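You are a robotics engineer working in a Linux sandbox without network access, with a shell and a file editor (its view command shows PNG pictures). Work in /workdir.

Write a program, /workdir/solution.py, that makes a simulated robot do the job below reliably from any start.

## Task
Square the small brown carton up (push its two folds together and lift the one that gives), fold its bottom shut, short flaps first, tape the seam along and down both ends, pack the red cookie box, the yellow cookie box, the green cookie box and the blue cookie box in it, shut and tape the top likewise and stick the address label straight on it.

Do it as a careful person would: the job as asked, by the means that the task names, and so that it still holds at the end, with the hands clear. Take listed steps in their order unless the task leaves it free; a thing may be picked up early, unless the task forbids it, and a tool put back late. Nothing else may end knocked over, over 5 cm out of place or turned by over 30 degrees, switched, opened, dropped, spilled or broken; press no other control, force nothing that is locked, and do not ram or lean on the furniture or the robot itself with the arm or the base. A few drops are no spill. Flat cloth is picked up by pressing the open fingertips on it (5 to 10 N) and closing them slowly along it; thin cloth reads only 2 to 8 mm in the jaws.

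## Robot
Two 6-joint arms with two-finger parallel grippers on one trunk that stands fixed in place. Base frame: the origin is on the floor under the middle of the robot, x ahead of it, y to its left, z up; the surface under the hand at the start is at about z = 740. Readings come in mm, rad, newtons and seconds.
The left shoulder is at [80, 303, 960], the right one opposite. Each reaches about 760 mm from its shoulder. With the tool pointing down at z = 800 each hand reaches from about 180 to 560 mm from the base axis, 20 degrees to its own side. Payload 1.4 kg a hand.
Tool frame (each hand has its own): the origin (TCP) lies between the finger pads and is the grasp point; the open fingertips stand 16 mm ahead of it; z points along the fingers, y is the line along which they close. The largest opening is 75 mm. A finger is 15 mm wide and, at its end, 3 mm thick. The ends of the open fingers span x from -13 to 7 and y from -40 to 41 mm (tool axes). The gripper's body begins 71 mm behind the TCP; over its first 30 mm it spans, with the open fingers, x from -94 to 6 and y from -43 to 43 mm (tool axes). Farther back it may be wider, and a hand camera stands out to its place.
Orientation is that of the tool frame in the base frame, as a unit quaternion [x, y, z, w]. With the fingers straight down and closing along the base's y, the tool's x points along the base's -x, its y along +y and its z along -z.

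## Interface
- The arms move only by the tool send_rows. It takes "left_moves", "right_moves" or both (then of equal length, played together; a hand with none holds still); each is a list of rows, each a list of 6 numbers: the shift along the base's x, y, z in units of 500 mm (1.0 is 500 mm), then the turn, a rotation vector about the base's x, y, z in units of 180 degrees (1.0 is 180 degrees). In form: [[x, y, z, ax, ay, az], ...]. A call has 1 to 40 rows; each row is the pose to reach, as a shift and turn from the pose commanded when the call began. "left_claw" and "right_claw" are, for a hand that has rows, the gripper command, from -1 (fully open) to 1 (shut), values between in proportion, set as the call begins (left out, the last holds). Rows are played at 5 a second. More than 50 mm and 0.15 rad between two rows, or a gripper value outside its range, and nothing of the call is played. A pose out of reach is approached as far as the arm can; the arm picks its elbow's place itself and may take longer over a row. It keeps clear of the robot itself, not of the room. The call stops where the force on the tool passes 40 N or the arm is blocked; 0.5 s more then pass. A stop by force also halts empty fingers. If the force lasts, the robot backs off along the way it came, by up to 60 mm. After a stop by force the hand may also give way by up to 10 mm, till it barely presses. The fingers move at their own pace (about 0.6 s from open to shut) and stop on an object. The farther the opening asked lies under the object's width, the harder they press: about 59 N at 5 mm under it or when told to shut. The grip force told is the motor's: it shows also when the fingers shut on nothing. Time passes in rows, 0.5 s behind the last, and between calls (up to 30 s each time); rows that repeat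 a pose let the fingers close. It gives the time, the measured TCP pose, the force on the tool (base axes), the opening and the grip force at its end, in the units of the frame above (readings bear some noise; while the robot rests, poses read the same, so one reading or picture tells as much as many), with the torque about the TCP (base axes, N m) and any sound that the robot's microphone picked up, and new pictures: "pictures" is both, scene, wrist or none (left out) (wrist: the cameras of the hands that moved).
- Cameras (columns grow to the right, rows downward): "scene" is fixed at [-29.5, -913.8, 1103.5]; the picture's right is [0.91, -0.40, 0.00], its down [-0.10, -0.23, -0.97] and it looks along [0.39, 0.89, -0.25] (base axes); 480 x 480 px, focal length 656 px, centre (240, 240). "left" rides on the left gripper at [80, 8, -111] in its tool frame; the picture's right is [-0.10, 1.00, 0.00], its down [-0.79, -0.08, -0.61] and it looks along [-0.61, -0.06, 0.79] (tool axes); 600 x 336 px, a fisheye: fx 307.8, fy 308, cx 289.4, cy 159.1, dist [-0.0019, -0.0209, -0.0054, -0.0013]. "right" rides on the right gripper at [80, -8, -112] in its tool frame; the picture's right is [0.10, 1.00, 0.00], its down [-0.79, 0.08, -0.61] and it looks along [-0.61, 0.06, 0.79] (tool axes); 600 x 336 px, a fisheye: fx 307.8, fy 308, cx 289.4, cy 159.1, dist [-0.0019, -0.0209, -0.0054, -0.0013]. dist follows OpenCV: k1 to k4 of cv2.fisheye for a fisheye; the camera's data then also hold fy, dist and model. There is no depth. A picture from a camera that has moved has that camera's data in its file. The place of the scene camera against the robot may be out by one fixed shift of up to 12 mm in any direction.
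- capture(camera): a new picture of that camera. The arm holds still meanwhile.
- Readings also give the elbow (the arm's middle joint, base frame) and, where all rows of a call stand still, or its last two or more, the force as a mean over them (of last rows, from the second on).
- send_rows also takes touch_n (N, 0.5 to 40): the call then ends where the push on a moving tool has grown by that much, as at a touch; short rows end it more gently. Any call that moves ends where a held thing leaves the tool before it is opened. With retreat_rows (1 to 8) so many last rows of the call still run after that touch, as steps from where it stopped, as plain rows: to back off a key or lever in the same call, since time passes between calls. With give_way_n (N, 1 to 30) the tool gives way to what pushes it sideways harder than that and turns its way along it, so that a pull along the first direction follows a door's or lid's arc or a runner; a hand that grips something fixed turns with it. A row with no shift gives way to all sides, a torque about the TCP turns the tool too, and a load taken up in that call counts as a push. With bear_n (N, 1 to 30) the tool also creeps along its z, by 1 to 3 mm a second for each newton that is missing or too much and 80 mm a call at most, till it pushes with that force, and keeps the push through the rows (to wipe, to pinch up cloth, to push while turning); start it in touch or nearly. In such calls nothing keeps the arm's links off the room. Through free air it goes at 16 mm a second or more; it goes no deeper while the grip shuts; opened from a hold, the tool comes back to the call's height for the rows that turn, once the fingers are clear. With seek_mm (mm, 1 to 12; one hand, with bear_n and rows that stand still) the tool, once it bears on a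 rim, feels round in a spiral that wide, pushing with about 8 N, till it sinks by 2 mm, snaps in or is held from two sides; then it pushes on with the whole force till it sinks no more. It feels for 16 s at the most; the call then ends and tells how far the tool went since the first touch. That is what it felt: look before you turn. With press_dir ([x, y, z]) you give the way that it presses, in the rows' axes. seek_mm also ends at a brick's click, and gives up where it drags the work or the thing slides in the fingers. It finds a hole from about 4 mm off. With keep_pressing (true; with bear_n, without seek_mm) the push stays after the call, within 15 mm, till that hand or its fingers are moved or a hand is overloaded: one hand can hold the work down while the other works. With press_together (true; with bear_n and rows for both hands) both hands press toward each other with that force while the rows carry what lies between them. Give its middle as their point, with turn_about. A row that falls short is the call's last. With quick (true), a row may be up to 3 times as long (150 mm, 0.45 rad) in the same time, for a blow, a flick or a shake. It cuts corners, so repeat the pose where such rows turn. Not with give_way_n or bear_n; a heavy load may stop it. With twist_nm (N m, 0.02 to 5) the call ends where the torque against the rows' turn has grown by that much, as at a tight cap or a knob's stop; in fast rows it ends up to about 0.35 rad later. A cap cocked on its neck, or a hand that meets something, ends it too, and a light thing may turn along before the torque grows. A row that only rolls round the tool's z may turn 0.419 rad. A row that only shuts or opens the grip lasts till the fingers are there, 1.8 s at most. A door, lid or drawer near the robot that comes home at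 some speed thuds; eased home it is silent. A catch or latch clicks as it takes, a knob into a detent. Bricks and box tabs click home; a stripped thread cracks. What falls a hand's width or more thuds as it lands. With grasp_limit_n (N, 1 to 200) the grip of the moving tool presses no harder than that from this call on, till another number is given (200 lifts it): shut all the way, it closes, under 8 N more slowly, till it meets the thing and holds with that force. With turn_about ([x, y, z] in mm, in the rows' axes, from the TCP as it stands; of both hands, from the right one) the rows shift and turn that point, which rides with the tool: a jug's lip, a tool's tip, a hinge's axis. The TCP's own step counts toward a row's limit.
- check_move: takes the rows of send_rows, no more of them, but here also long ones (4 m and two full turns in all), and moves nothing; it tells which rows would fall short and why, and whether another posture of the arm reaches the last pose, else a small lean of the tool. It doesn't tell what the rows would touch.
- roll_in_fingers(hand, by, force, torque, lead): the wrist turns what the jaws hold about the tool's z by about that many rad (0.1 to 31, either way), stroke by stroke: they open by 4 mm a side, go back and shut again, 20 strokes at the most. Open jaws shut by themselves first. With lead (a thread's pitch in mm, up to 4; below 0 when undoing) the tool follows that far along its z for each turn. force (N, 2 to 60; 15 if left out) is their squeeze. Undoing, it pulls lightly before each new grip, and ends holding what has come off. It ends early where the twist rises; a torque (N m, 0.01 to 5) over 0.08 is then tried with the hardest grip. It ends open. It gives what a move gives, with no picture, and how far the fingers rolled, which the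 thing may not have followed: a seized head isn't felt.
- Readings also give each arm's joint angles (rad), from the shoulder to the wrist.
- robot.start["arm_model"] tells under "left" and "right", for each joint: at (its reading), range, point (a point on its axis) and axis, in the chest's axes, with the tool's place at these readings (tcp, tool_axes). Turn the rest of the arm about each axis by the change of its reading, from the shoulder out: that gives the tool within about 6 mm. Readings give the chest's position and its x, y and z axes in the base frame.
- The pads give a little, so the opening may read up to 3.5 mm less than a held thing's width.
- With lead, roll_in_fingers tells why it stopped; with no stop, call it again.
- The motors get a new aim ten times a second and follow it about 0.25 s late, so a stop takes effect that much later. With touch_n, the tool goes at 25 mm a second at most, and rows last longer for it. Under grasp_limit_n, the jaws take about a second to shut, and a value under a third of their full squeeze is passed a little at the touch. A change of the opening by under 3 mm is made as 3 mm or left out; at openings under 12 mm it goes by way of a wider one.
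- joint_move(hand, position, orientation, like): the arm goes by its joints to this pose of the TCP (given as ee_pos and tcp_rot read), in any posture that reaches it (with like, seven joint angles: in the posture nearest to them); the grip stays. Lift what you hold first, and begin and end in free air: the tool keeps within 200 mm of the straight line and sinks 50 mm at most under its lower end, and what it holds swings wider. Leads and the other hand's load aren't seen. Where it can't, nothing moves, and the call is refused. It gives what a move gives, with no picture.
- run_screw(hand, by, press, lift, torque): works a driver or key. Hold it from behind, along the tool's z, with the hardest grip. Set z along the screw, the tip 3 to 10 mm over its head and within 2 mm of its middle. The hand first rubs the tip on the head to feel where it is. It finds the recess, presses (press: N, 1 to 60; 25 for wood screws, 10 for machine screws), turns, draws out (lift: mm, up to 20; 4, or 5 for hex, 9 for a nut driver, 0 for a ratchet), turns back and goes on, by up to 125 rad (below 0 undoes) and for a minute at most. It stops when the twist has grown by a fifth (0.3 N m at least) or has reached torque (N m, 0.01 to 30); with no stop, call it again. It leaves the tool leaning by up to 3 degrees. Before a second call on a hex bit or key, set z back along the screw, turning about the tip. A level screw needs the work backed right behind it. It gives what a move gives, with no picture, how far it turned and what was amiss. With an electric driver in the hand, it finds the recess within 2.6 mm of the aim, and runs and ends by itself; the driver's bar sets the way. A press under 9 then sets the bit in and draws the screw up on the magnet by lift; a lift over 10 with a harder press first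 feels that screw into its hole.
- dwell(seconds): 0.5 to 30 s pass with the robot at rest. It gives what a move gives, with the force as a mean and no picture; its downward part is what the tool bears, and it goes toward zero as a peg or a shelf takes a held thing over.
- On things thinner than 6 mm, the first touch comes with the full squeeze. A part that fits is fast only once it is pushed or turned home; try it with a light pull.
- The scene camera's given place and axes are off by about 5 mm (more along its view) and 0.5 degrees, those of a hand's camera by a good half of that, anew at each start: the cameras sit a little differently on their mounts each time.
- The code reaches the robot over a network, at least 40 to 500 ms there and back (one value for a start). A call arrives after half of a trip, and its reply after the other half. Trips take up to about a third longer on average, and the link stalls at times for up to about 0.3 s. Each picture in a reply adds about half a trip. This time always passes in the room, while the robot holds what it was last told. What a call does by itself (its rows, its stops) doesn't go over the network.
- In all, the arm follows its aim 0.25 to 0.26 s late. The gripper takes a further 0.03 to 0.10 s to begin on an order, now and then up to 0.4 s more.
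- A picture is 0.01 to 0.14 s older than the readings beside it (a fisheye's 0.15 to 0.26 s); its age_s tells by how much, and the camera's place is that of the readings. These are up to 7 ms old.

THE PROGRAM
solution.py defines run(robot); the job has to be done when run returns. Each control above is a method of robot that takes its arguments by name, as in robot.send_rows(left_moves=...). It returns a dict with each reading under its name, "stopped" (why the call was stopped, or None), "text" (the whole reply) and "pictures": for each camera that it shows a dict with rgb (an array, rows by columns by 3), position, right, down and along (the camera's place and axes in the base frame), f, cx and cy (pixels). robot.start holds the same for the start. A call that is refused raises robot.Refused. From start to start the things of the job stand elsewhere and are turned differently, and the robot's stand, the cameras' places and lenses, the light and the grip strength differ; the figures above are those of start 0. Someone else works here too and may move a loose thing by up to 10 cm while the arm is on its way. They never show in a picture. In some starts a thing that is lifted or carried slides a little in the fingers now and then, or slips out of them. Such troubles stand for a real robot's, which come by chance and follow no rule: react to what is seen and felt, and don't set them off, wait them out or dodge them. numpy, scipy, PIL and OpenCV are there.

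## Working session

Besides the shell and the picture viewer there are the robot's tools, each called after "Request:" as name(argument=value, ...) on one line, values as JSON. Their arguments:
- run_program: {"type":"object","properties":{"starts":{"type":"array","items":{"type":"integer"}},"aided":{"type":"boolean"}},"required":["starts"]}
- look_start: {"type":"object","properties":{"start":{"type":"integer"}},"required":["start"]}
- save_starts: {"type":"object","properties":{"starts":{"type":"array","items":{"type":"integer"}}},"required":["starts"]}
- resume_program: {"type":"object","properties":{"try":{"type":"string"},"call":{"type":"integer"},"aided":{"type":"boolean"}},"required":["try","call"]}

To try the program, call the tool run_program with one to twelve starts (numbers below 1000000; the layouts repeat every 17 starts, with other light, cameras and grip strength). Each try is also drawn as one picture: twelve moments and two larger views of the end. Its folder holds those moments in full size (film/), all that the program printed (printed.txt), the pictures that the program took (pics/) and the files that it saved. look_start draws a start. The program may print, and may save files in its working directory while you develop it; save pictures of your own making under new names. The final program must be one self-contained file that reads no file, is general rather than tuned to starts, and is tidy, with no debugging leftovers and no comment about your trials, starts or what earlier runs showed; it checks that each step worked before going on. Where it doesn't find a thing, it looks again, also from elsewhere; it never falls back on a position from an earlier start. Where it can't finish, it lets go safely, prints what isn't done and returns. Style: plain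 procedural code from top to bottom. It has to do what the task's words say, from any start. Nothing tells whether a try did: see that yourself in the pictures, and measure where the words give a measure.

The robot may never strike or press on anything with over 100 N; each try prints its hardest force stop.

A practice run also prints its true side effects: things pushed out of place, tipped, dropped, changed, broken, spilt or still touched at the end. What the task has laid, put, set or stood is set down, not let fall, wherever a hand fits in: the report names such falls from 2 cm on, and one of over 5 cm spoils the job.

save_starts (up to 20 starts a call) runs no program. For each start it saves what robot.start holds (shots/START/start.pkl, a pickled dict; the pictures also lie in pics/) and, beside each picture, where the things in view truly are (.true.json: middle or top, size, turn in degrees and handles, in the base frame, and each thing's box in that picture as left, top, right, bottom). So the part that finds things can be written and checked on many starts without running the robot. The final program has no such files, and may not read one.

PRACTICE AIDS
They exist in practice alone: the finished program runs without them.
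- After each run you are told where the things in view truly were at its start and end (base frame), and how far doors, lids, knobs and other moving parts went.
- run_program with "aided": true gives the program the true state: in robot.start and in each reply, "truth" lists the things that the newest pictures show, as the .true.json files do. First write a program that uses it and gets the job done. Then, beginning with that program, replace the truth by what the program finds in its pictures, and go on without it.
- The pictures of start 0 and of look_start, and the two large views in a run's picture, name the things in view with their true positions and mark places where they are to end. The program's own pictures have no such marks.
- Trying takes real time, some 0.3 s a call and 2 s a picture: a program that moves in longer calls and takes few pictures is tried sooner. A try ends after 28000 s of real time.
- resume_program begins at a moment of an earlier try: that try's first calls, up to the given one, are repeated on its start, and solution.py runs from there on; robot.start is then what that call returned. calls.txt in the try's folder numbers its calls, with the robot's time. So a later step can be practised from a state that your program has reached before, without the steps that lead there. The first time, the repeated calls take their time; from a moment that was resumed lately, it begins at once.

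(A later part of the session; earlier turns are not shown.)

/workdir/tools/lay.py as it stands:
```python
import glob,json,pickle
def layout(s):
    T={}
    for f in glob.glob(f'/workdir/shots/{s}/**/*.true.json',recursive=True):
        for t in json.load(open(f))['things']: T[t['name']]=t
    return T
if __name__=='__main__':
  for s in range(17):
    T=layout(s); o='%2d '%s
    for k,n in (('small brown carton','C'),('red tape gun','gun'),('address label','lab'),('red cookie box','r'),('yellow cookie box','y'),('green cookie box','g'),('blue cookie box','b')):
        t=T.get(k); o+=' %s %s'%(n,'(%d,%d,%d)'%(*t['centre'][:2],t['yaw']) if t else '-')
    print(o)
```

```bash
cd /workdir && ls && ls src tools
```

```text
pics
runs
shots
solution.py
src
start0
tools
view
src:
kin.py
lib0.py
lib1.py
p1.py

tools:
b.py
cal1.py
cal2.py
cal3.py
camfit.py
e.py
gunview.py
held.py
iks.py
iks2.py
lay.py
mont.py
sq.py
top.py
tr.py
v.py
z.py
```

```bash
cd /workdir && cat src/kin.py && cat src/lib1.py
```

```text
import numpy as np, cv2, time
from scipy.spatial.transform import Rotation as Rot
np.set_printoptions(precision=1, suppress=True, linewidth=170)
def rz(d): return Rot.from_euler('z', d, degrees=True).as_matrix()
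def ry(d): return Rot.from_euler('y', d, degrees=True).as_matrix()
def rx(d): return Rot.from_euler('x', d, degrees=True).as_matrix()
def rv(R): return Rot.from_matrix(R).as_rotvec()
def rm(v): return Rot.from_rotvec(v).as_matrix()
def V(*a): return np.array(a, float)
def unit(v): return np.asarray(v, float) / np.linalg.norm(v)
DOWN = np.diag([-1., 1, -1])
def ori(yaw=0, pitch=0, roll=0, spin=0):
    return rz(yaw) @ ry(-pitch) @ rx(roll) @ rz(spin) @ DOWN
def axes(z, x):
    z = unit(z); x = unit(np.asarray(x, float) - z * np.dot(x, z))
    return np.c_[x, np.cross(z, x), z]
QLO = V(-2.58309, -1.53589, 0.03491, -1.53589, 0.03491, -2.05949)
QHI = V(3.01942, 2.05949, 3.05433, 1.53589, 3.10669, 2.05949)
def _r(ax, a):
    c, s = np.cos(a), np.sin(a)
    if ax == 0: return np.array([[1, 0, 0], [0, c, -s], [0, s, c]])
    if ax == 1: return np.array([[c, 0, s], [0, 1, 0], [-s, 0, c]])
    return np.array([[c, -s, 0], [s, c, 0], [0, 0, 1]])
def chain(h, q):
    g = 1 if h == 'right' else -1
    ang = (g * q[0], q[1], q[2] - np.pi / 2, q[3], -g * (q[4] - np.pi / 2), g * q[5])
    ax = (2, 1, 1, 1, 2, 0); sg = (g, 1, 1, 1, -g, g)
    link = (V(20, 0, 0), V(0, 0, 264), V(245, 0, 60), V(74, 0, 0), V(35.3, 0, 0), V(131, 0, -44))
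    p = V(60, -300 * g, 960); R = np.eye(3); P = []; A = []
    for i in range(6):
        P.append(p); A.append(R[:, ax[i]] * sg[i])
        R = R @ _r(ax[i], ang[i]); p = p + R @ link[i]
    return p, R @ np.array([[0, 0, 1.], [0, 1, 0], [-1, 0, 0]]), np.array(P), np.array(A)
def jac(p, P, A): return np.r_[np.cross(A, p - P).T, A.T]
def ik(h, p, R):
    g = 1 if h == 'right' else -1
    z = R[:, 2]
    w = np.asarray(p, float) - 166.3 * z - 44 * R[:, 0] - V(60, -300 * g, 960)
    a = np.arctan2(w[1], w[0])
    Rl = _r(2, -a) @ R
    zl = Rl[:, 2]
    yaw = np.arcsin(np.clip(zl[1], -1, 1)); pit = np.arctan2(-zl[2], zl[0])
    r = np.hypot(w[0], w[1]) - 20 - 74 * np.cos(pit); zz = w[2] + 74 * np.sin(pit)
    d = np.hypot(r, zz); L1, L2 = 264., np.hypot(245, 60)
    c = (d * d - L1 * L1 - L2 * L2) / (2 * L1 * L2)
    if abs(c) > 1: return None
    e = np.arccos(c)
    q2 = np.arctan2(r, zz) - np.arctan2(L2 * np.sin(e), L1 + L2 * c)
    q3 = e + np.arctan2(60, 245)
    q4 = pit - (q2 + q3 - np.pi / 2)
    q4 = (q4 + np.pi) % (2 * np.pi) - np.pi
    M = (_r(1, pit) @ _r(2, yaw)).T @ Rl
    roll = np.arctan2(M[2, 1], M[1, 1])
    return V(g * a, q2, q3, q4, np.pi / 2 - g * yaw, g * roll)
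def margin(h, p, R):
    q = ik(h, p, R)
    if q is None: return -99.
    m = np.minimum(q - QLO, QHI - q); m[2] = min(m[2], q[2] - 0.5)
    return float(np.degrees(m.min()))
KP = V(80, 80, 80, 10, 10, 10)
def loaded(h, p, R, F, at=16):
    q = ik(h, p, R)
    p0, R0, P, A = chain(h, q)
    J = jac(p0 + at * R0[:, 2], P, A)
    return chain(h, q + J[:3].T @ np.asarray(F, float) / 1000 / KP)[:2]
def handpts(w=0):
    P = []
    for z, t, xb in ((16, 2.5, -7), (4, 3.5, -15), (-8, 5, -25), (-18, 9, -35), (-36, 17, -55), (-46, 22, -75), (-52, 25, -97), (-65, 25, -97)):
        P += [(x, s * y, z) for s in (1, -1) for y in (w / 2, w / 2 + t) for x in np.linspace(xb, 7, 2 + int(-xb / 16))]
    P += [(x, y, z) for z in (-70, -88) for x in np.linspace(-97, 7, 7) for y in np.linspace(-43, 43, 5)]
    P += [(-44 + 30 * np.cos(a), 30 * np.sin(a), z) for a in np.arange(10) * np.pi / 5 for z in range(-105, -210, -20)]
    P += [(-94, y, -108) for y in (-15, 15)] + [(x, 0, -125) for x in (0, 20, 40, 60)]
    P += [(90 + a, b, -124 + c) for a, c in ((16, 0), (-16, 0), (0, 16), (0, -16)) for b in (-20, 0, 20)]
    return np.array(P, float)
def boxdist(P, c, R, half):
    d = np.abs((P - c) @ R) - half
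    return np.linalg.norm(np.maximum(d, 0), axis=1) + np.minimum(d.max(1), 0)
def shelf(p, R, w=0):
    return float(boxdist(p + handpts(w) @ R.T, V(0, 0, 835), np.eye(3), V(160, 490, 25)).min())
import pickle, copy, base64
Z = V(0, 0, 1)
HANDS = ('left', 'right')
LOG = {}; S = {}; BOT = []
PLAY = np.radians([.25, .6, .55, .4, .45, .35])
CAL0 = {'right': (np.radians([.15, -.5, .8, -5.55, .65, -.3]), V(-20, .5, 3.3)), 'left': (np.radians([-.38, .2, 0, -2.03, -.2, 1.34]), V(-8.6, -.5, .5))}
def rad(d): return np.radians(d)
def az(a): return rz(a) @ V(1, 0, 0)
def run(robot):
    BOT.append(robot)
    if RESUME: S.update(pickle.loads(base64.b64decode(RESUME)))
    else: S.update(T={}, n=0)
    note(robot.start)
    if 'cal' not in S: S['cal'] = CAL0
    if 'cmd' not in S: S['cmd'] = {h: raw(h) for h in HANDS}
    if 'aim' not in S:
        S['aim'] = {h: true(h, *S['cmd'][h]) + (np.zeros(6),) for h in HANDS}; S['play'] = {h: np.zeros(6) for h in HANDS}
    try: main()
    finally:
        keep(); pickle.dump(LOG, open('state.pkl', 'wb')); print('calls', S['n'])
def keep(): LOG[S['n']] = pickle.dumps({k: v for k, v in S.items() if k != 'pics'})
def call(name, **kw):
    if S['n'] not in LOG: keep()
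    r = getattr(BOT[0], name)(**kw); S['n'] += 1; note(r); return r
def note(r):
    if 'left_ee_pos' in r: S['last'] = {k: v for k, v in r.items() if k != 'pictures'}
    S.setdefault('pics', {}).update(r.get('pictures') or {})
    if r.get('truth') is not None: S['now'] = {t['name'].replace('small brown carton', 'c').strip(): t for t in r['truth']}; S['T'].update(S['now'])
def raw(h):
    r = S['last']; return np.array(r[h + '_ee_pos'], float), Rot.from_quat(r[h + '_tcp_rot']).as_matrix()
def true(h, p, R):
    off, base = S['cal'][h]; p, R = chain(h, ik(h, p, R) + off)[:2]; return p + base, R
def meas(h): return true(h, *raw(h))
def force(h): return np.array(S['last'][h + '_ft_force'])
def joints(h, p, R):
    off, base = S['cal'][h]; q = ik(h, np.asarray(p, float) - base, R)
    return None if q is None else q - off
def marg(h, p, R, *_):
    q = joints(h, p, R)
    if q is None: return -99.
    m = np.minimum(q - QLO, QHI - q); m[2] = min(m[2], q[2] - 0.5)
    return float(np.degrees(m.min()))
def bearing(h, p, R, loads):
    q = ik(h, p, R)
    if q is None: return p, R
    _, _, P, A = chain(h, q)
    return p, R, sum(jac(at, P, A)[:3].T @ np.asarray(F, float) for at, F in loads) / 1000 / KP
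def full(x): return (np.asarray(x[0], float), x[1], x[2] if len(x) > 2 else np.zeros(6))
def path(left=None, right=None, step=35, astep=0.12, hold=0, show=False, **kw):
    T = {h: [full(x) for x in t] for h, t in (('left', left), ('right', right)) if t is not None}
    rows = {h: [] for h in T}; cur = {h: S['aim'][h] for h in T}
    for k in range(len(next(iter(T.values())))):
        n = max(max(1, int(np.ceil(np.linalg.norm(T[h][k][0] - cur[h][0]) / step)), int(np.ceil(np.linalg.norm(rv(T[h][k][1] @ cur[h][1].T)) / astep))) for h in T)
        for h in T:
            (p0, R0, t0), (p, R, t) = cur[h], T[h][k]; w = rv(R @ R0.T)
            rows[h] += [(p0 + (p - p0) * s, rm(w * s) @ R0, t0 + (t - t0) * s) for s in np.arange(1, n + 1) / n]
            cur[h] = T[h][k]
    out = {}
    for h in T:
        rows[h] += [rows[h][-1]] * hold
        m = [marg(h, *x) for x in rows[h]]
        if min(m) < 1:
            q = joints(h, *rows[h][int(np.argmin(m))][:2]); print('!! margin', h, round(min(m)), None if q is None else np.degrees(q).round(), 'row', int(np.argmin(m)), 'of', len(m))
            if min(m) < -6: raise RuntimeError('reach')
        q0 = joints(h, *S['aim'][h][:2]) + S['aim'][h][2]; s = S['play'][h]; out[h] = []
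        for p, R, t in rows[h]:
            q = joints(h, p, R) + t; s = np.clip(s + (q - q0) / rad(.2), -1, 1); q0 = q
            out[h].append((chain(h, np.clip(q + PLAY * s, QLO + .01, QHI - .01))[:2], s))
        w = [shelf(*x[0], S['last'][h + '_opening']) for x in out[h]]
        if min(w) < 15: print('!! shelf', h, round(min(w)), 'row', int(np.argmin(w)), 'of', len(w))
    o2 = {h: [] for h in T}; r2 = {h: [] for h in T}; prev = {h: S['cmd'][h] for h in T}
    for i in range(len(next(iter(rows.values())))):
        n = int(np.ceil(max(max(np.linalg.norm(out[h][i][0][0] - prev[h][0]) / 48, np.linalg.norm(rv(out[h][i][0][1] @ prev[h][1].T)) / .145, 1e-6) for h in T)))
        for h in T:
            (p0, R0), (p, R) = prev[h], out[h][i][0]; w = rv(R @ R0.T)
            o2[h] += [((p0 + (p - p0) * s, rm(w * s) @ R0), out[h][i][1]) for s in np.arange(1, n + 1) / n]; r2[h] += [rows[h][i]] * n; prev[h] = (p, R)
    out, rows = o2, r2
    N = len(next(iter(rows.values())))
    for i0 in range(0, N, 40):
        a = {}; i1 = min(N, i0 + 40)
        for h in T:
            p0, R0 = S['cmd'][h]
            a[h + '_moves'] = [list(map(float, np.r_[(p - p0) / 500, rv(R @ R0.T) / np.pi])) for (p, R), _ in out[h][i0:i1]]
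        k2 = dict(kw)
        if i1 < N: k2.pop('pictures', None)
        r = call('send_rows', **a, **k2)
        for h in T: S['cmd'][h], S['play'][h] = out[h][i1 - 1]; S['aim'][h] = rows[h][i1 - 1]
        odd = [k + ': ' + str(r[k]) for k in r if not k.startswith(('left_', 'right_', 'chest', 'left joints', 'right joints', 'stop')) and k not in ('t', 'text', 'pictures', 'truth')]
        bad = r['stopped'] or any('out of reach' in o for o in odd)
        if odd and not bad and all(o.startswith('heard') for o in odd): print('  ',*odd,end=' ')
        elif show or bad or odd:
            for h in T:
                p, R = meas(h)
                print('#%d' % S['n'], h[0], 'at', p, 'err', p - S['aim'][h][0], np.degrees(rv(R @ S['aim'][h][1].T)), 'F', force(h), 'op', r[h + '_opening'])
            if bad or odd: print('   ', r['stopped'] or '', *odd)
        if bad:
            for h in T: S['cmd'][h] = raw(h); S['aim'][h] = full(meas(h)); S['play'][h] = np.zeros(6)
        keep()
        if bad: break
    return r
def go(left=None, right=None, **kw): return path(left and [left], right and [right], **kw)
def seq(L, **k): return path([x['left'] for x in L], [x['right'] for x in L], **k)
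def jway(h, p, R, n=8, start=None):
    q0 = ik(h, *(start or S['aim'][h])[:2]); q1 = ik(h, p, R)
    return [chain(h, q0 + (q1 - q0) * t)[:2] for t in np.linspace(0, 1, n + 1)[1:]]
def jgo(left=None, right=None, n=6, **kw):
    kw.setdefault('step', 38); kw.setdefault('astep', 0.115)
    return path(left and jway('left', *left[:2], n), right and jway('right', *right[:2], n), **kw)
def claw(h, v, n=1, **kw):
    r = call('send_rows', **{h + '_moves': [[0.] * 6] * n, h + '_claw': v}, **kw)
    print('#%d' % S['n'], h, 'claw', r[h + '_opening'], r[h + '_grasp_force']); return r
def jaw(mm): return 1 - mm / 37.5
def snap(*cams):
    for c in cams: call('capture', camera=c)
def cs(tag='', extra=()):
    T = S['now']; o = '#%d %s ' % (S['n'], tag)
    if 'c left wall' in T and 'c right wall' in T: o += 'mid %s ' % ((V(*T['c left wall']['centre']) + V(*T['c right wall']['centre'])) / 2).round()
    elif 'c inside' in T: o += 'in %s ' % V(*T['c inside']['top'])
    if 'c' in T: o += 'y%s t%s ' % (T['c']['yaw'], T['c']['tilt'])
    w = [T[k]['now'] if k != 'c back wall' else 180 - T[k]['now'] for k in ('c left wall', 'c right wall', 'c back wall') if k in T]
    if w: o += 'th=%.1f ' % w[0]
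    for k in sorted(T):
        if 'flap' in k and abs(T[k]['now']) > 2.5 and abs(T[k]['now']-90) > 1.5: o += k.split()[1][0].upper() + k.split()[2][0] + '=%.0f ' % T[k]['now']
    for k in extra:
        if k in T: o += '| %s %s y%s t%s ' % (k[-5:], T[k]['centre'], T[k].get('yaw'), T[k].get('tilt'))
    print(o.replace('.0', ''))
def tip(p, R): return (np.asarray(p, float) - 16 * R[:, 2], R)
def rep(*hs):
    o = ''
    for h in hs or HANDS:
        p, R = meas(h); o += ' %s %s F%s' % (h[0], p + 16 * R[:, 2], force(h))
    cs(o)
def ms(h, L): print(h, [round(marg(h, *x)) for x in L])
def cframe():
    T = S['T']; a = V(*T['c left wall']['centre']); b = V(*T['c right wall']['centre'])
    return (a + b) / 2, np.degrees(np.arctan2(*(b - a)[1::-1]))
def flapR(h, a, lean, ob=0):
    g = 1 if h == 'right' else -1
    f = V(np.sin(rad(lean)), 0, -np.cos(rad(lean))); nrm = np.cross(f, V(0, 1, 0))
    z = rm(nrm * rad(ob * g)) @ f
    return rz(a) @ axes(z, -g * np.cross(nrm, z))
def flapP(h, hinge, a, lean, ob=0, d=42):
    f = rz(a) @ V(np.sin(rad(lean)), 0, -np.cos(rad(lean)))
    return np.asarray(hinge, float) - d * f, flapR(h, a, lean, ob)
def foldtip(hinge, out, ang, r, off):
    a = rad(ang); along = Z * np.cos(a) - out * np.sin(a); nrm = out * np.cos(a) + Z * np.sin(a)
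    return hinge + r * along + off * nrm, nrm
ROL = V(142, -52, 0)
def gunR(m, e):
    e = rad(e); gx = -(m * np.cos(e) + Z * np.sin(e)); gy = -m * np.sin(e) + Z * np.cos(e)
    return np.c_[gx, gy, np.cross(gx, gy)]
def guntool(pr, G, gx, p): return pr + G @ (V(gx, -18, 0) - ROL), G @ ori(0, p)
def gs(tag=''):
    t = S['now'].get('red tape gun'); print('#%d' % S['n'], tag, t and {k: v for k, v in t.items() if k not in ('name', 'box')})
cloud = handpts
def apart(l, r, wl=0, wr=0):
    from scipy.spatial import cKDTree
    return float(cKDTree(l[0] + cloud(wl) @ l[1].T).query(r[0] + cloud(wr) @ r[1].T)[0].min())
def shortP(h,ang,d,r=55,off=5,F=0,b=50,up=0,roll=0):
    T=S['T']; c,a=cframe(); u=az(a); e=az(a+T['c left wall']['now']); g=1 if h=='left' else -1; out=g*np.cross(Z,e)
    hinge=V(*T['c %s wall'%h]['centre'])+e*(75-d); hinge[2]=912
    t,nn=foldtip(hinge,out,ang,r,off); t=t+Z*up
    return bearing(h,*tip(t,ori(a if g>0 else a+180,b,g*roll)),[(t,-F*nn)])
def up(h,d): p,R=S['aim'][h][:2]; return p+Z*d,R
def back(h,d): p,R=S['aim'][h][:2]; return p-R[:,2]*d,R
def short(h,c,a,d0,d1,hold,top=150,wait=0):
    g=1 if h=='left' else -1; u=az(a); n=az(a+90); o='right' if g>0 else 'left'
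    def P(x,r,off=0,M=0,up=0,w=75):
        t,nn=foldtip(c-g*100*u+n*(75-np.interp(x,(45,110),(d0,d1)))-2*Z,-g*u,x,r,off+3); t=t+Z*up
        R=ori(a+90,np.interp(x,(90,150),(15,8)),-g*np.interp(x,(90,150),(25,14))); F=-M/r*nn
        return {h:bearing(h,*tip(t-g*w/2*R[:,1],R),[(t,F)]),o:bearing(o,*hold,[(hold[0],-F*V(1,1,0)-3*Z)])}
    jgo(**{h:P(0,45,off=20,up=60)[h],h+'_claw':-1})
    go(**P(0,45,off=8),hold=1); rep(h)
    for x,r in ((5,47),(20,50),(35,54),(50,56),(70,54),(88,48)):
        go(**P(x,r,M=190),hold=1,step=6); rep(h)
    for w in (45,15):
        go(**P(92,48,M=190,w=w),**{h+'_claw':jaw(w)},hold=1,step=8); rep(h)
    for x,r in ((110,48),(130,46),(top,45)):
        go(**P(x,r,M=190,w=15),hold=1,step=8); rep(h)
    if wait: call('dwell',seconds=wait)
    seq([P(x,48,w=15) for x in (135,110,85)]+[P(70,45,up=75,w=15)],step=15); rep(h)
def panels(c,a,A=0,B=0,L=0,R=0,walls=True):
    u=az(a); n=az(a+90); c=np.asarray(c,float); P={}
    for k,out,half,dist,ang,dz in (('A',-n,100,75,A,0),('B',n,100,75,B,0),('L',-u,72,100,L,-3),('R',u,72,100,R,-3)):
        t,nn=foldtip(c+out*dist+Z*dz,out,ang,37.5,1.5); al=unit(t-(c+out*dist+Z*dz)-1.5*nn)
        P[k]=(t,np.c_[np.cross(al,nn),al,nn],V(half,37.5,1.5))
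        if walls: P['w'+k]=(c+out*(dist+1.5)+Z*(dz-50),np.c_[np.cross(Z,out),Z,out],V(half,50,1.5))
    return P
def dense(w=0):
    P=[]
    pr=np.array(((16,2.5,-7),(4,3.5,-15),(-8,5,-25),(-18,9,-35),(-36,17,-55),(-46,22,-75),(-52,25,-97),(-65,25,-97)))[::-1]
    for z in np.arange(16,-66,-4.):
        t,xb=np.interp(z,pr[:,0],pr[:,1]),np.interp(z,pr[:,0],pr[:,2])
        P+=[(x,s*y,z) for s in (1,-1) for y in (w/2,w/2+t) for x in np.linspace(xb,7,2+int(-xb/6))]
    return np.r_[np.array(P),[p for p in handpts(w) if p[2]<-66]]
def gaps(pose,P,w=0,skip=0):
    H=dense(w); H=H[H[:,2]<=16-skip]; X=pose[0]+H@pose[1].T
    return {k:round(float(boxdist(X,*b).min())) for k,b in P.items()}
def tracker(h,c,a):
    p0,R0=meas(h); ut=R0.T@az(a); c=np.array(c,float)
    def now():
        p,R=meas(h); v=R@ut; d=(np.degrees(np.arctan2(v[1],v[0]))-a+180)%360-180
        x=p+rz(d)@(c-p0); x[2]=c[2]
        return x,a+d
    return now
def fold(h,o,where,side,dist,along,top,M,Rf,down=2):
    hold=S['aim'][o][:2]
    def P(x,r,off=0,M=0,up=0,w=75):
        c,a=where(); out=az(a+side); H=c+dist*out+az(a+side+90)*along
        t,nn=foldtip(H,out,x,r,off+3); t=t+Z*up; R=Rf(a+side,x); F=-M/r*nn; s=np.sign(R[:,1]@out)
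        return {h:bearing(h,*tip(t-s*w/2*R[:,1],R),[(t,F)]),o:bearing(o,*hold,[(t,-F*V(1,1,0)),(hold[0],-down*Z)])}
    def angle(w=75):
        c,a=where(); out=az(a+side); p,R=meas(h); d=p+16*R[:,2]+np.sign(R[:,1]@out)*w/2*R[:,1]-c-dist*out
        r=np.hypot(d@out,d[2]); return np.degrees(np.arctan2(-d@out,d[2])+3/r),r
    jgo(**{h:P(0,45,off=22,up=60)[h],h+'_claw':-1}); go(**P(0,45,off=12),hold=1); rep(h)
    x=0
    for k in range(16):
        go(**P(x,np.interp(x,(0,50,90),(47,56,48)),M=M),hold=1,step=6)
        got,r=angle(); print('   aim %d got %.0f r %.0f M %.0f'%(x,got,r,M),where()[0],round(where()[1],1)); rep(h)
        if got>top-4: break
        M=np.clip(M+4*(x-got),100,500); x=min(top,max(got,0)+18)
    return P,M
def G(c,a,b,F=0,ob=75,e=94,d=58):
    H=c+az(a+90)*76.5+az(a)*e
    p,R=flapP('right',H,a+90,b,ob,d); return bearing('right',p,R,[(H,-F*Z)])
def bar(c,a,along,beyond,h,F=0,pitch=80):
    R=ori(a+90,pitch); t=c+az(a)*along+az(a+90)*beyond+Z*(3+h)
    return bearing('left',t-R@V(7,0,16),R,[(t,-F*Z)])
def gpose(pr,Gm,F=0*Z):
    dp,dR=S['ingun']; o=pr-Gm@ROL
    return bearing('right',o+Gm@dp,Gm@dR,[(o+Gm@V(14,-3,0),5*Z),(pr,F)])
def gmeas():
    dp,dR=S['ingun']; p,R=meas('right'); Gm=R@dR.T; o=p-Gm@dp
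    return o+Gm@ROL,Gm,o
def takegun(gx=-48,pitch=25):
    t=S['T']['red tape gun']; Gm=rz(t['yaw']); c=V(*t['centre'])
    p=c+Gm@V(gx,-18,0); p[2]=769; R=Gm@ori(0,pitch)
    jgo(right=(p-80*R[:,2]+20*Z,R),right_claw=-0.4)
    path(right=[(p-50*R[:,2],R),(p,R)],step=15,hold=2); claw('right',1,3)
    t=S['T']['red tape gun']; Gm=rz(t['yaw']); c=V(*t['centre']); p,R=meas('right')
    S['ingun']=(Gm.T@(p-c),Gm.T@R); S['gun0']=(c,Gm); print(S['ingun'][0])
    go(right=gpose(c+Gm@ROL+Z*130,Gm),step=20)
def gr(c,a,tag=''):
    pr,Gm,o=gmeas(); m=az(a); d=pr-c; t=S['now'].get('red tape gun')
    e=np.degrees(np.arctan2(-Gm[2,0],-Gm[:,0]@m)); f=force('right')
    cs('%s rol %s e%.0f ln%.0f F%s d%s'%(tag,V(d@m,d@az(a+90),d[2]).round(),e,np.degrees(np.arcsin(Gm[2,2])),V(f@m,f@az(a+90),f[2]+5).round(),t and (V(*t['centre'])-o).round()))
def pads(c,a,s,h,F=0,Fm=0,yaw=-5,pitch=40):
    t=c+az(a)*s+Z*(h+4); return bearing('left',*tip(t,ori(yaw,pitch)),[(t,-F*Z+Fm*az(a))])
def inside():
    t=S['T']['c inside']; return V(*t['top']),t['yaw']
def sq(h,c,b,half,phi,F=0,tau=40):
    g=1 if h=='left' else -1; inn=az(b-90*g); d=az(b)*np.cos(rad(phi))-Z*np.sin(rad(phi))
    R=axes(inn*np.cos(rad(tau))+d*np.sin(rad(tau)),inn); t=c-inn*(half+4)
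    return bearing(h,*tip(t,R),[(t,F*inn)])
```

```bash
cd /workdir && cat src/p1.py; cat tools/v.py; cat tools/b.py; ls runs | tail -20; python3 tools/v.py -t 071 -2 -1
```

```text
def main():
    c,a=inside(); c[2]=916; m=az(a); n=az(a-90)
    def W(s,z,e,Fm=0,Fz=0): return gpose(c+m*s+Z*z,gunR(m,e),m*Fm+Z*Fz)
    go(left=S['aim']['left'][:2]); go(left=back('left',90))
    path(right=[gpose(c+m*135-n*110-Z*58,gunR(az(a-25),55))])
    c,Gm=S['gun0']
    jgo(right=gpose(c+Gm@ROL+Z*130,Gm),hold=1); gs(); print(gmeas()[2])
    go(right=gpose(c+Gm@ROL+Z*10,Gm),step=15,hold=1); gs()
    go(right=gpose(c+Gm@ROL,Gm)[:2],step=4,hold=2); claw('right',-.4,2); go(right=back('right',80)); gs()
    jgo(right=(V(390,-434,880),ori(0,5)),left=(V(300,280,1000),ori(-20,30)),right_claw=-1,hold=2); snap('right')
    jgo(right=(V(340,-400,850),ori(-80,35)),hold=2); snap('right')
    for k in ('address label','label feeder','carton leaflet'): print(S['T'].get(k))
    jgo(right=(V(300,-280,1000),ori(20,30)))
import sys,glob,os
from PIL import Image,ImageDraw
import numpy as np
# v.py [-t TRY] [-c cols] [-s scale] [-g gamma] items: index into the run's pics (after 000), or fNN for film frames; none = all pics
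a=sys.argv[1:]; o={'-t':None,'-c':'3','-s':'1','-g':'0.8'}
while a and a[0] in o: o[a[0]]=a[1]; a=a[2:]
d=sorted(glob.glob('/workdir/runs/'+('*' if o['-t'] is None else o['-t']+'*')))[-1]
P=[f for f in sorted(glob.glob(d+'/pics/*.png')) if '/000_' not in f]; F=sorted(glob.glob(d+'/film/*.png'))
fs=[F[int(x[1:])] if x[0]=='f' else glob.glob(d+'/pics/'+x+'*.png')[0] if '_' in x else P[int(x)] for x in a] or P
s=float(o['-s']); ims=[]
for f in fs:
    i=Image.open(f).convert('RGB'); i=i.resize((int(i.width*s),int(i.height*s)),Image.LANCZOS)
    i=Image.fromarray((255*(np.asarray(i)/255.)**float(o['-g'])).astype(np.uint8)); ImageDraw.Draw(i).text((3,3),os.path.basename(f),fill=(0,255,0)); ims.append(i)
c=int(o['-c']); rows=[ims[i:i+c] for i in range(0,len(ims),c)]
A=Image.new('RGB',(max(sum(i.width for i in r) for r in rows),sum(max(i.height for i in r) for r in rows))); y=0
for r in rows:
    x=0
    for i in r: A.paste(i,(x,y)); x+=i.width
    y+=max(i.height for i in r)
A.save('/workdir/view/a.png'); print(d,[os.path.basename(f)[:-4] for f in P][:60],A.size)
import sys,pickle,base64,glob
res='None'
if len(sys.argv)>2:
    d=glob.glob(f'/workdir/runs/{int(sys.argv[2]):03d}_*')[0]
    L=pickle.load(open(d+'/state.pkl','rb'))
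    n=int(sys.argv[3]) if len(sys.argv)>3 else max(L)
    res=repr(base64.b64encode(L[n]).decode()); print(d,n)
open('/workdir/solution.py','w').write(f'RESUME = {res}\n'+''.join(open('/workdir/src/'+f).read() for f in ['kin.py','lib1.py',sys.argv[1]]))
052_start0
053_start0
054_start0
055_start0
056_start0
057_start0
058_start0
059_start0
060_start0
061_start0
062_start0
063_start0
064_start0
065_start0
066_start0
067_start0
068_start0
069_start0
070_start0
071_start0
/workdir/runs/071_start0 ['195_scene', '206_right', '208_right'] (1200, 336)
```

View /workdir/view/a.png

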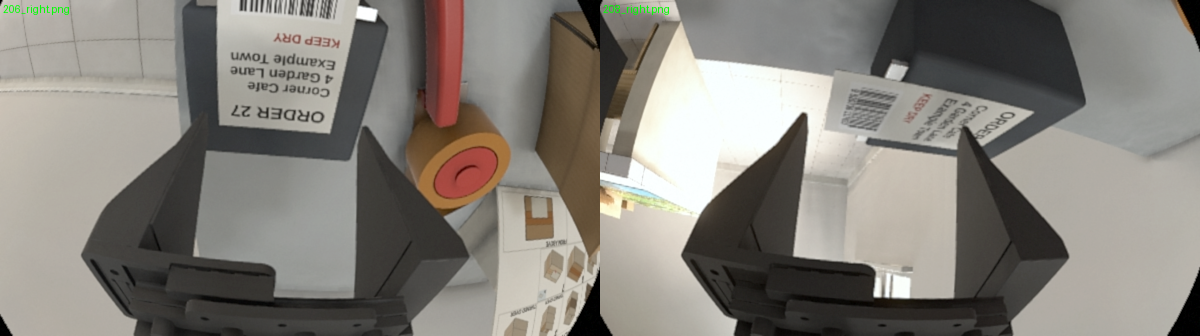

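```bash
cd /workdir && tail -8 runs/071_start0/printed.txt; python3 tools/lay.py; cat tools/e.py
```

```text
[ 426.9 -265.2  878.4]
#156  {'centre': [446.0, -262.0, 779.0], 'size': [307.0, 125.0, 58.0], 'yaw': 19.0, 'tilt': 2, 'foot_top_z': [745.0, 814.0], 'handles': [[364.0, -309.0, 783.0]]}
#158 right claw 52.8 0.0
#159  {'centre': [448.0, -262.0, 769.0], 'size': [307.0, 125.0, 58.0], 'yaw': 19.0, 'tilt': 0, 'foot_top_z': [740.0, 798.0], 'handles': [[365.0, -309.0, 769.0]]}
{'name': 'address label', 'centre': [371.0, -434.0, 815.0], 'size': [76.0, 114.0, 0.0], 'yaw': -90.0, 'tilt': 0, 'foot_top_z': [814.0, 816.0]}
{'name': 'label feeder', 'centre': [397.0, -434.0, 777.0], 'size': [120.0, 118.0, 75.0], 'yaw': -90.0, 'tilt': 0, 'foot_top_z': [740.0, 815.0]}
{'name': 'carton leaflet', 'centre': [651.0, 85.0, 873.0], 'size': [420.0, 193.0, 265.0], 'yaw': -93.0, 'tilt': 0, 'foot_top_z': [740.0, 1005.0]}
calls 164
 0  C (350,84,-99) gun - lab (371,-434,-90) r (305,311,-77) y (413,425,-144) g (437,292,-54) b (534,454,179)
 1  C (412,87,-90) gun (418,-269,10) lab (493,-393,-90) r (355,397,170) y (361,302,106) g (568,343,70) b (588,241,-162)
 2  C - gun (501,62,53) lab (701,141,-42) r (-13,564,147) y (354,467,-42) g (190,652,44) b (161,486,8)
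 3  C (326,75,-86) gun - lab (442,-398,-86) r (322,368,-81) y (338,258,-169) g (434,375,-44) b (499,221,-153)
 4  C (456,30,-101) gun (425,-311,6) lab (447,-472,-91) r (437,376,-102) y (543,223,1) g (688,219,95) b (632,-95,-161)
 5  C (377,119,-64) gun (371,-275,11) lab (606,-375,-100) r (331,358,132) y (512,396,-14) g (354,485,62) b (575,224,159)
 6  C (434,146,-87) gun (401,-223,18) lab (523,-371,-87) r (251,297,-131) y (368,337,-101) g (305,485,66) b (510,350,-75)
 7  C (285,96,-95) gun (357,-254,12) lab (501,-419,-78) r (230,405,-48) y (247,292,-172) g (467,402,163) b (483,228,123)
 8  C - gun (464,-268,-1) lab (549,-397,-99) r (408,445,2) y (539,376,101) g (653,314,-131) b (600,201,-85)
 9  C (252,149,-69) gun (422,-230,8) lab (517,-407,-87) r (446,135,-79) y (372,458,85) g (231,376,103) b (443,349,-116)
10  C (260,84,-86) gun (339,-252,4) lab (465,-407,-97) r (291,331,-126) y (413,270,12) g (478,423,8) b (320,503,-155)
11  C (397,79,-77) gun (476,-254,0) lab (426,-418,-104) r (505,313,-27) y (397,313,-122) g (615,229,-90) b (529,465,-179)
12  C - gun (539,-241,15) lab (574,-381,-87) r (352,433,-135) y (339,313,-168) g (564,278,126) b (532,473,-77)
13  C (306,25,-93) gun (298,-331,7) lab (369,-458,-93) r (293,355,-42) y (232,238,28) g (424,297,36) b (438,177,68)
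14  C (303,102,-80) gun - lab (485,-397,-76) r (392,401,-68) y (355,281,131) g (587,376,-38) b (521,235,35)
15  C - gun (486,-257,15) lab (573,-374,-85) r (353,408,174) y (440,176,9) g (467,403,161) b (617,220,152)
16  C - gun - lab (550,-449,-94) r (495,415,-148) y (644,333,-137) g (387,268,102) b (680,-14,97)
RESUME=None
exec(open('/workdir/src/kin.py').read()); exec(open('/workdir/src/lib1.py').read())
S['cal']=CAL0
def dq(x,h='right'):
    q=ik(h,*x[:2]); return None if q is None else list(np.degrees(q).round().astype(int).tolist())
```

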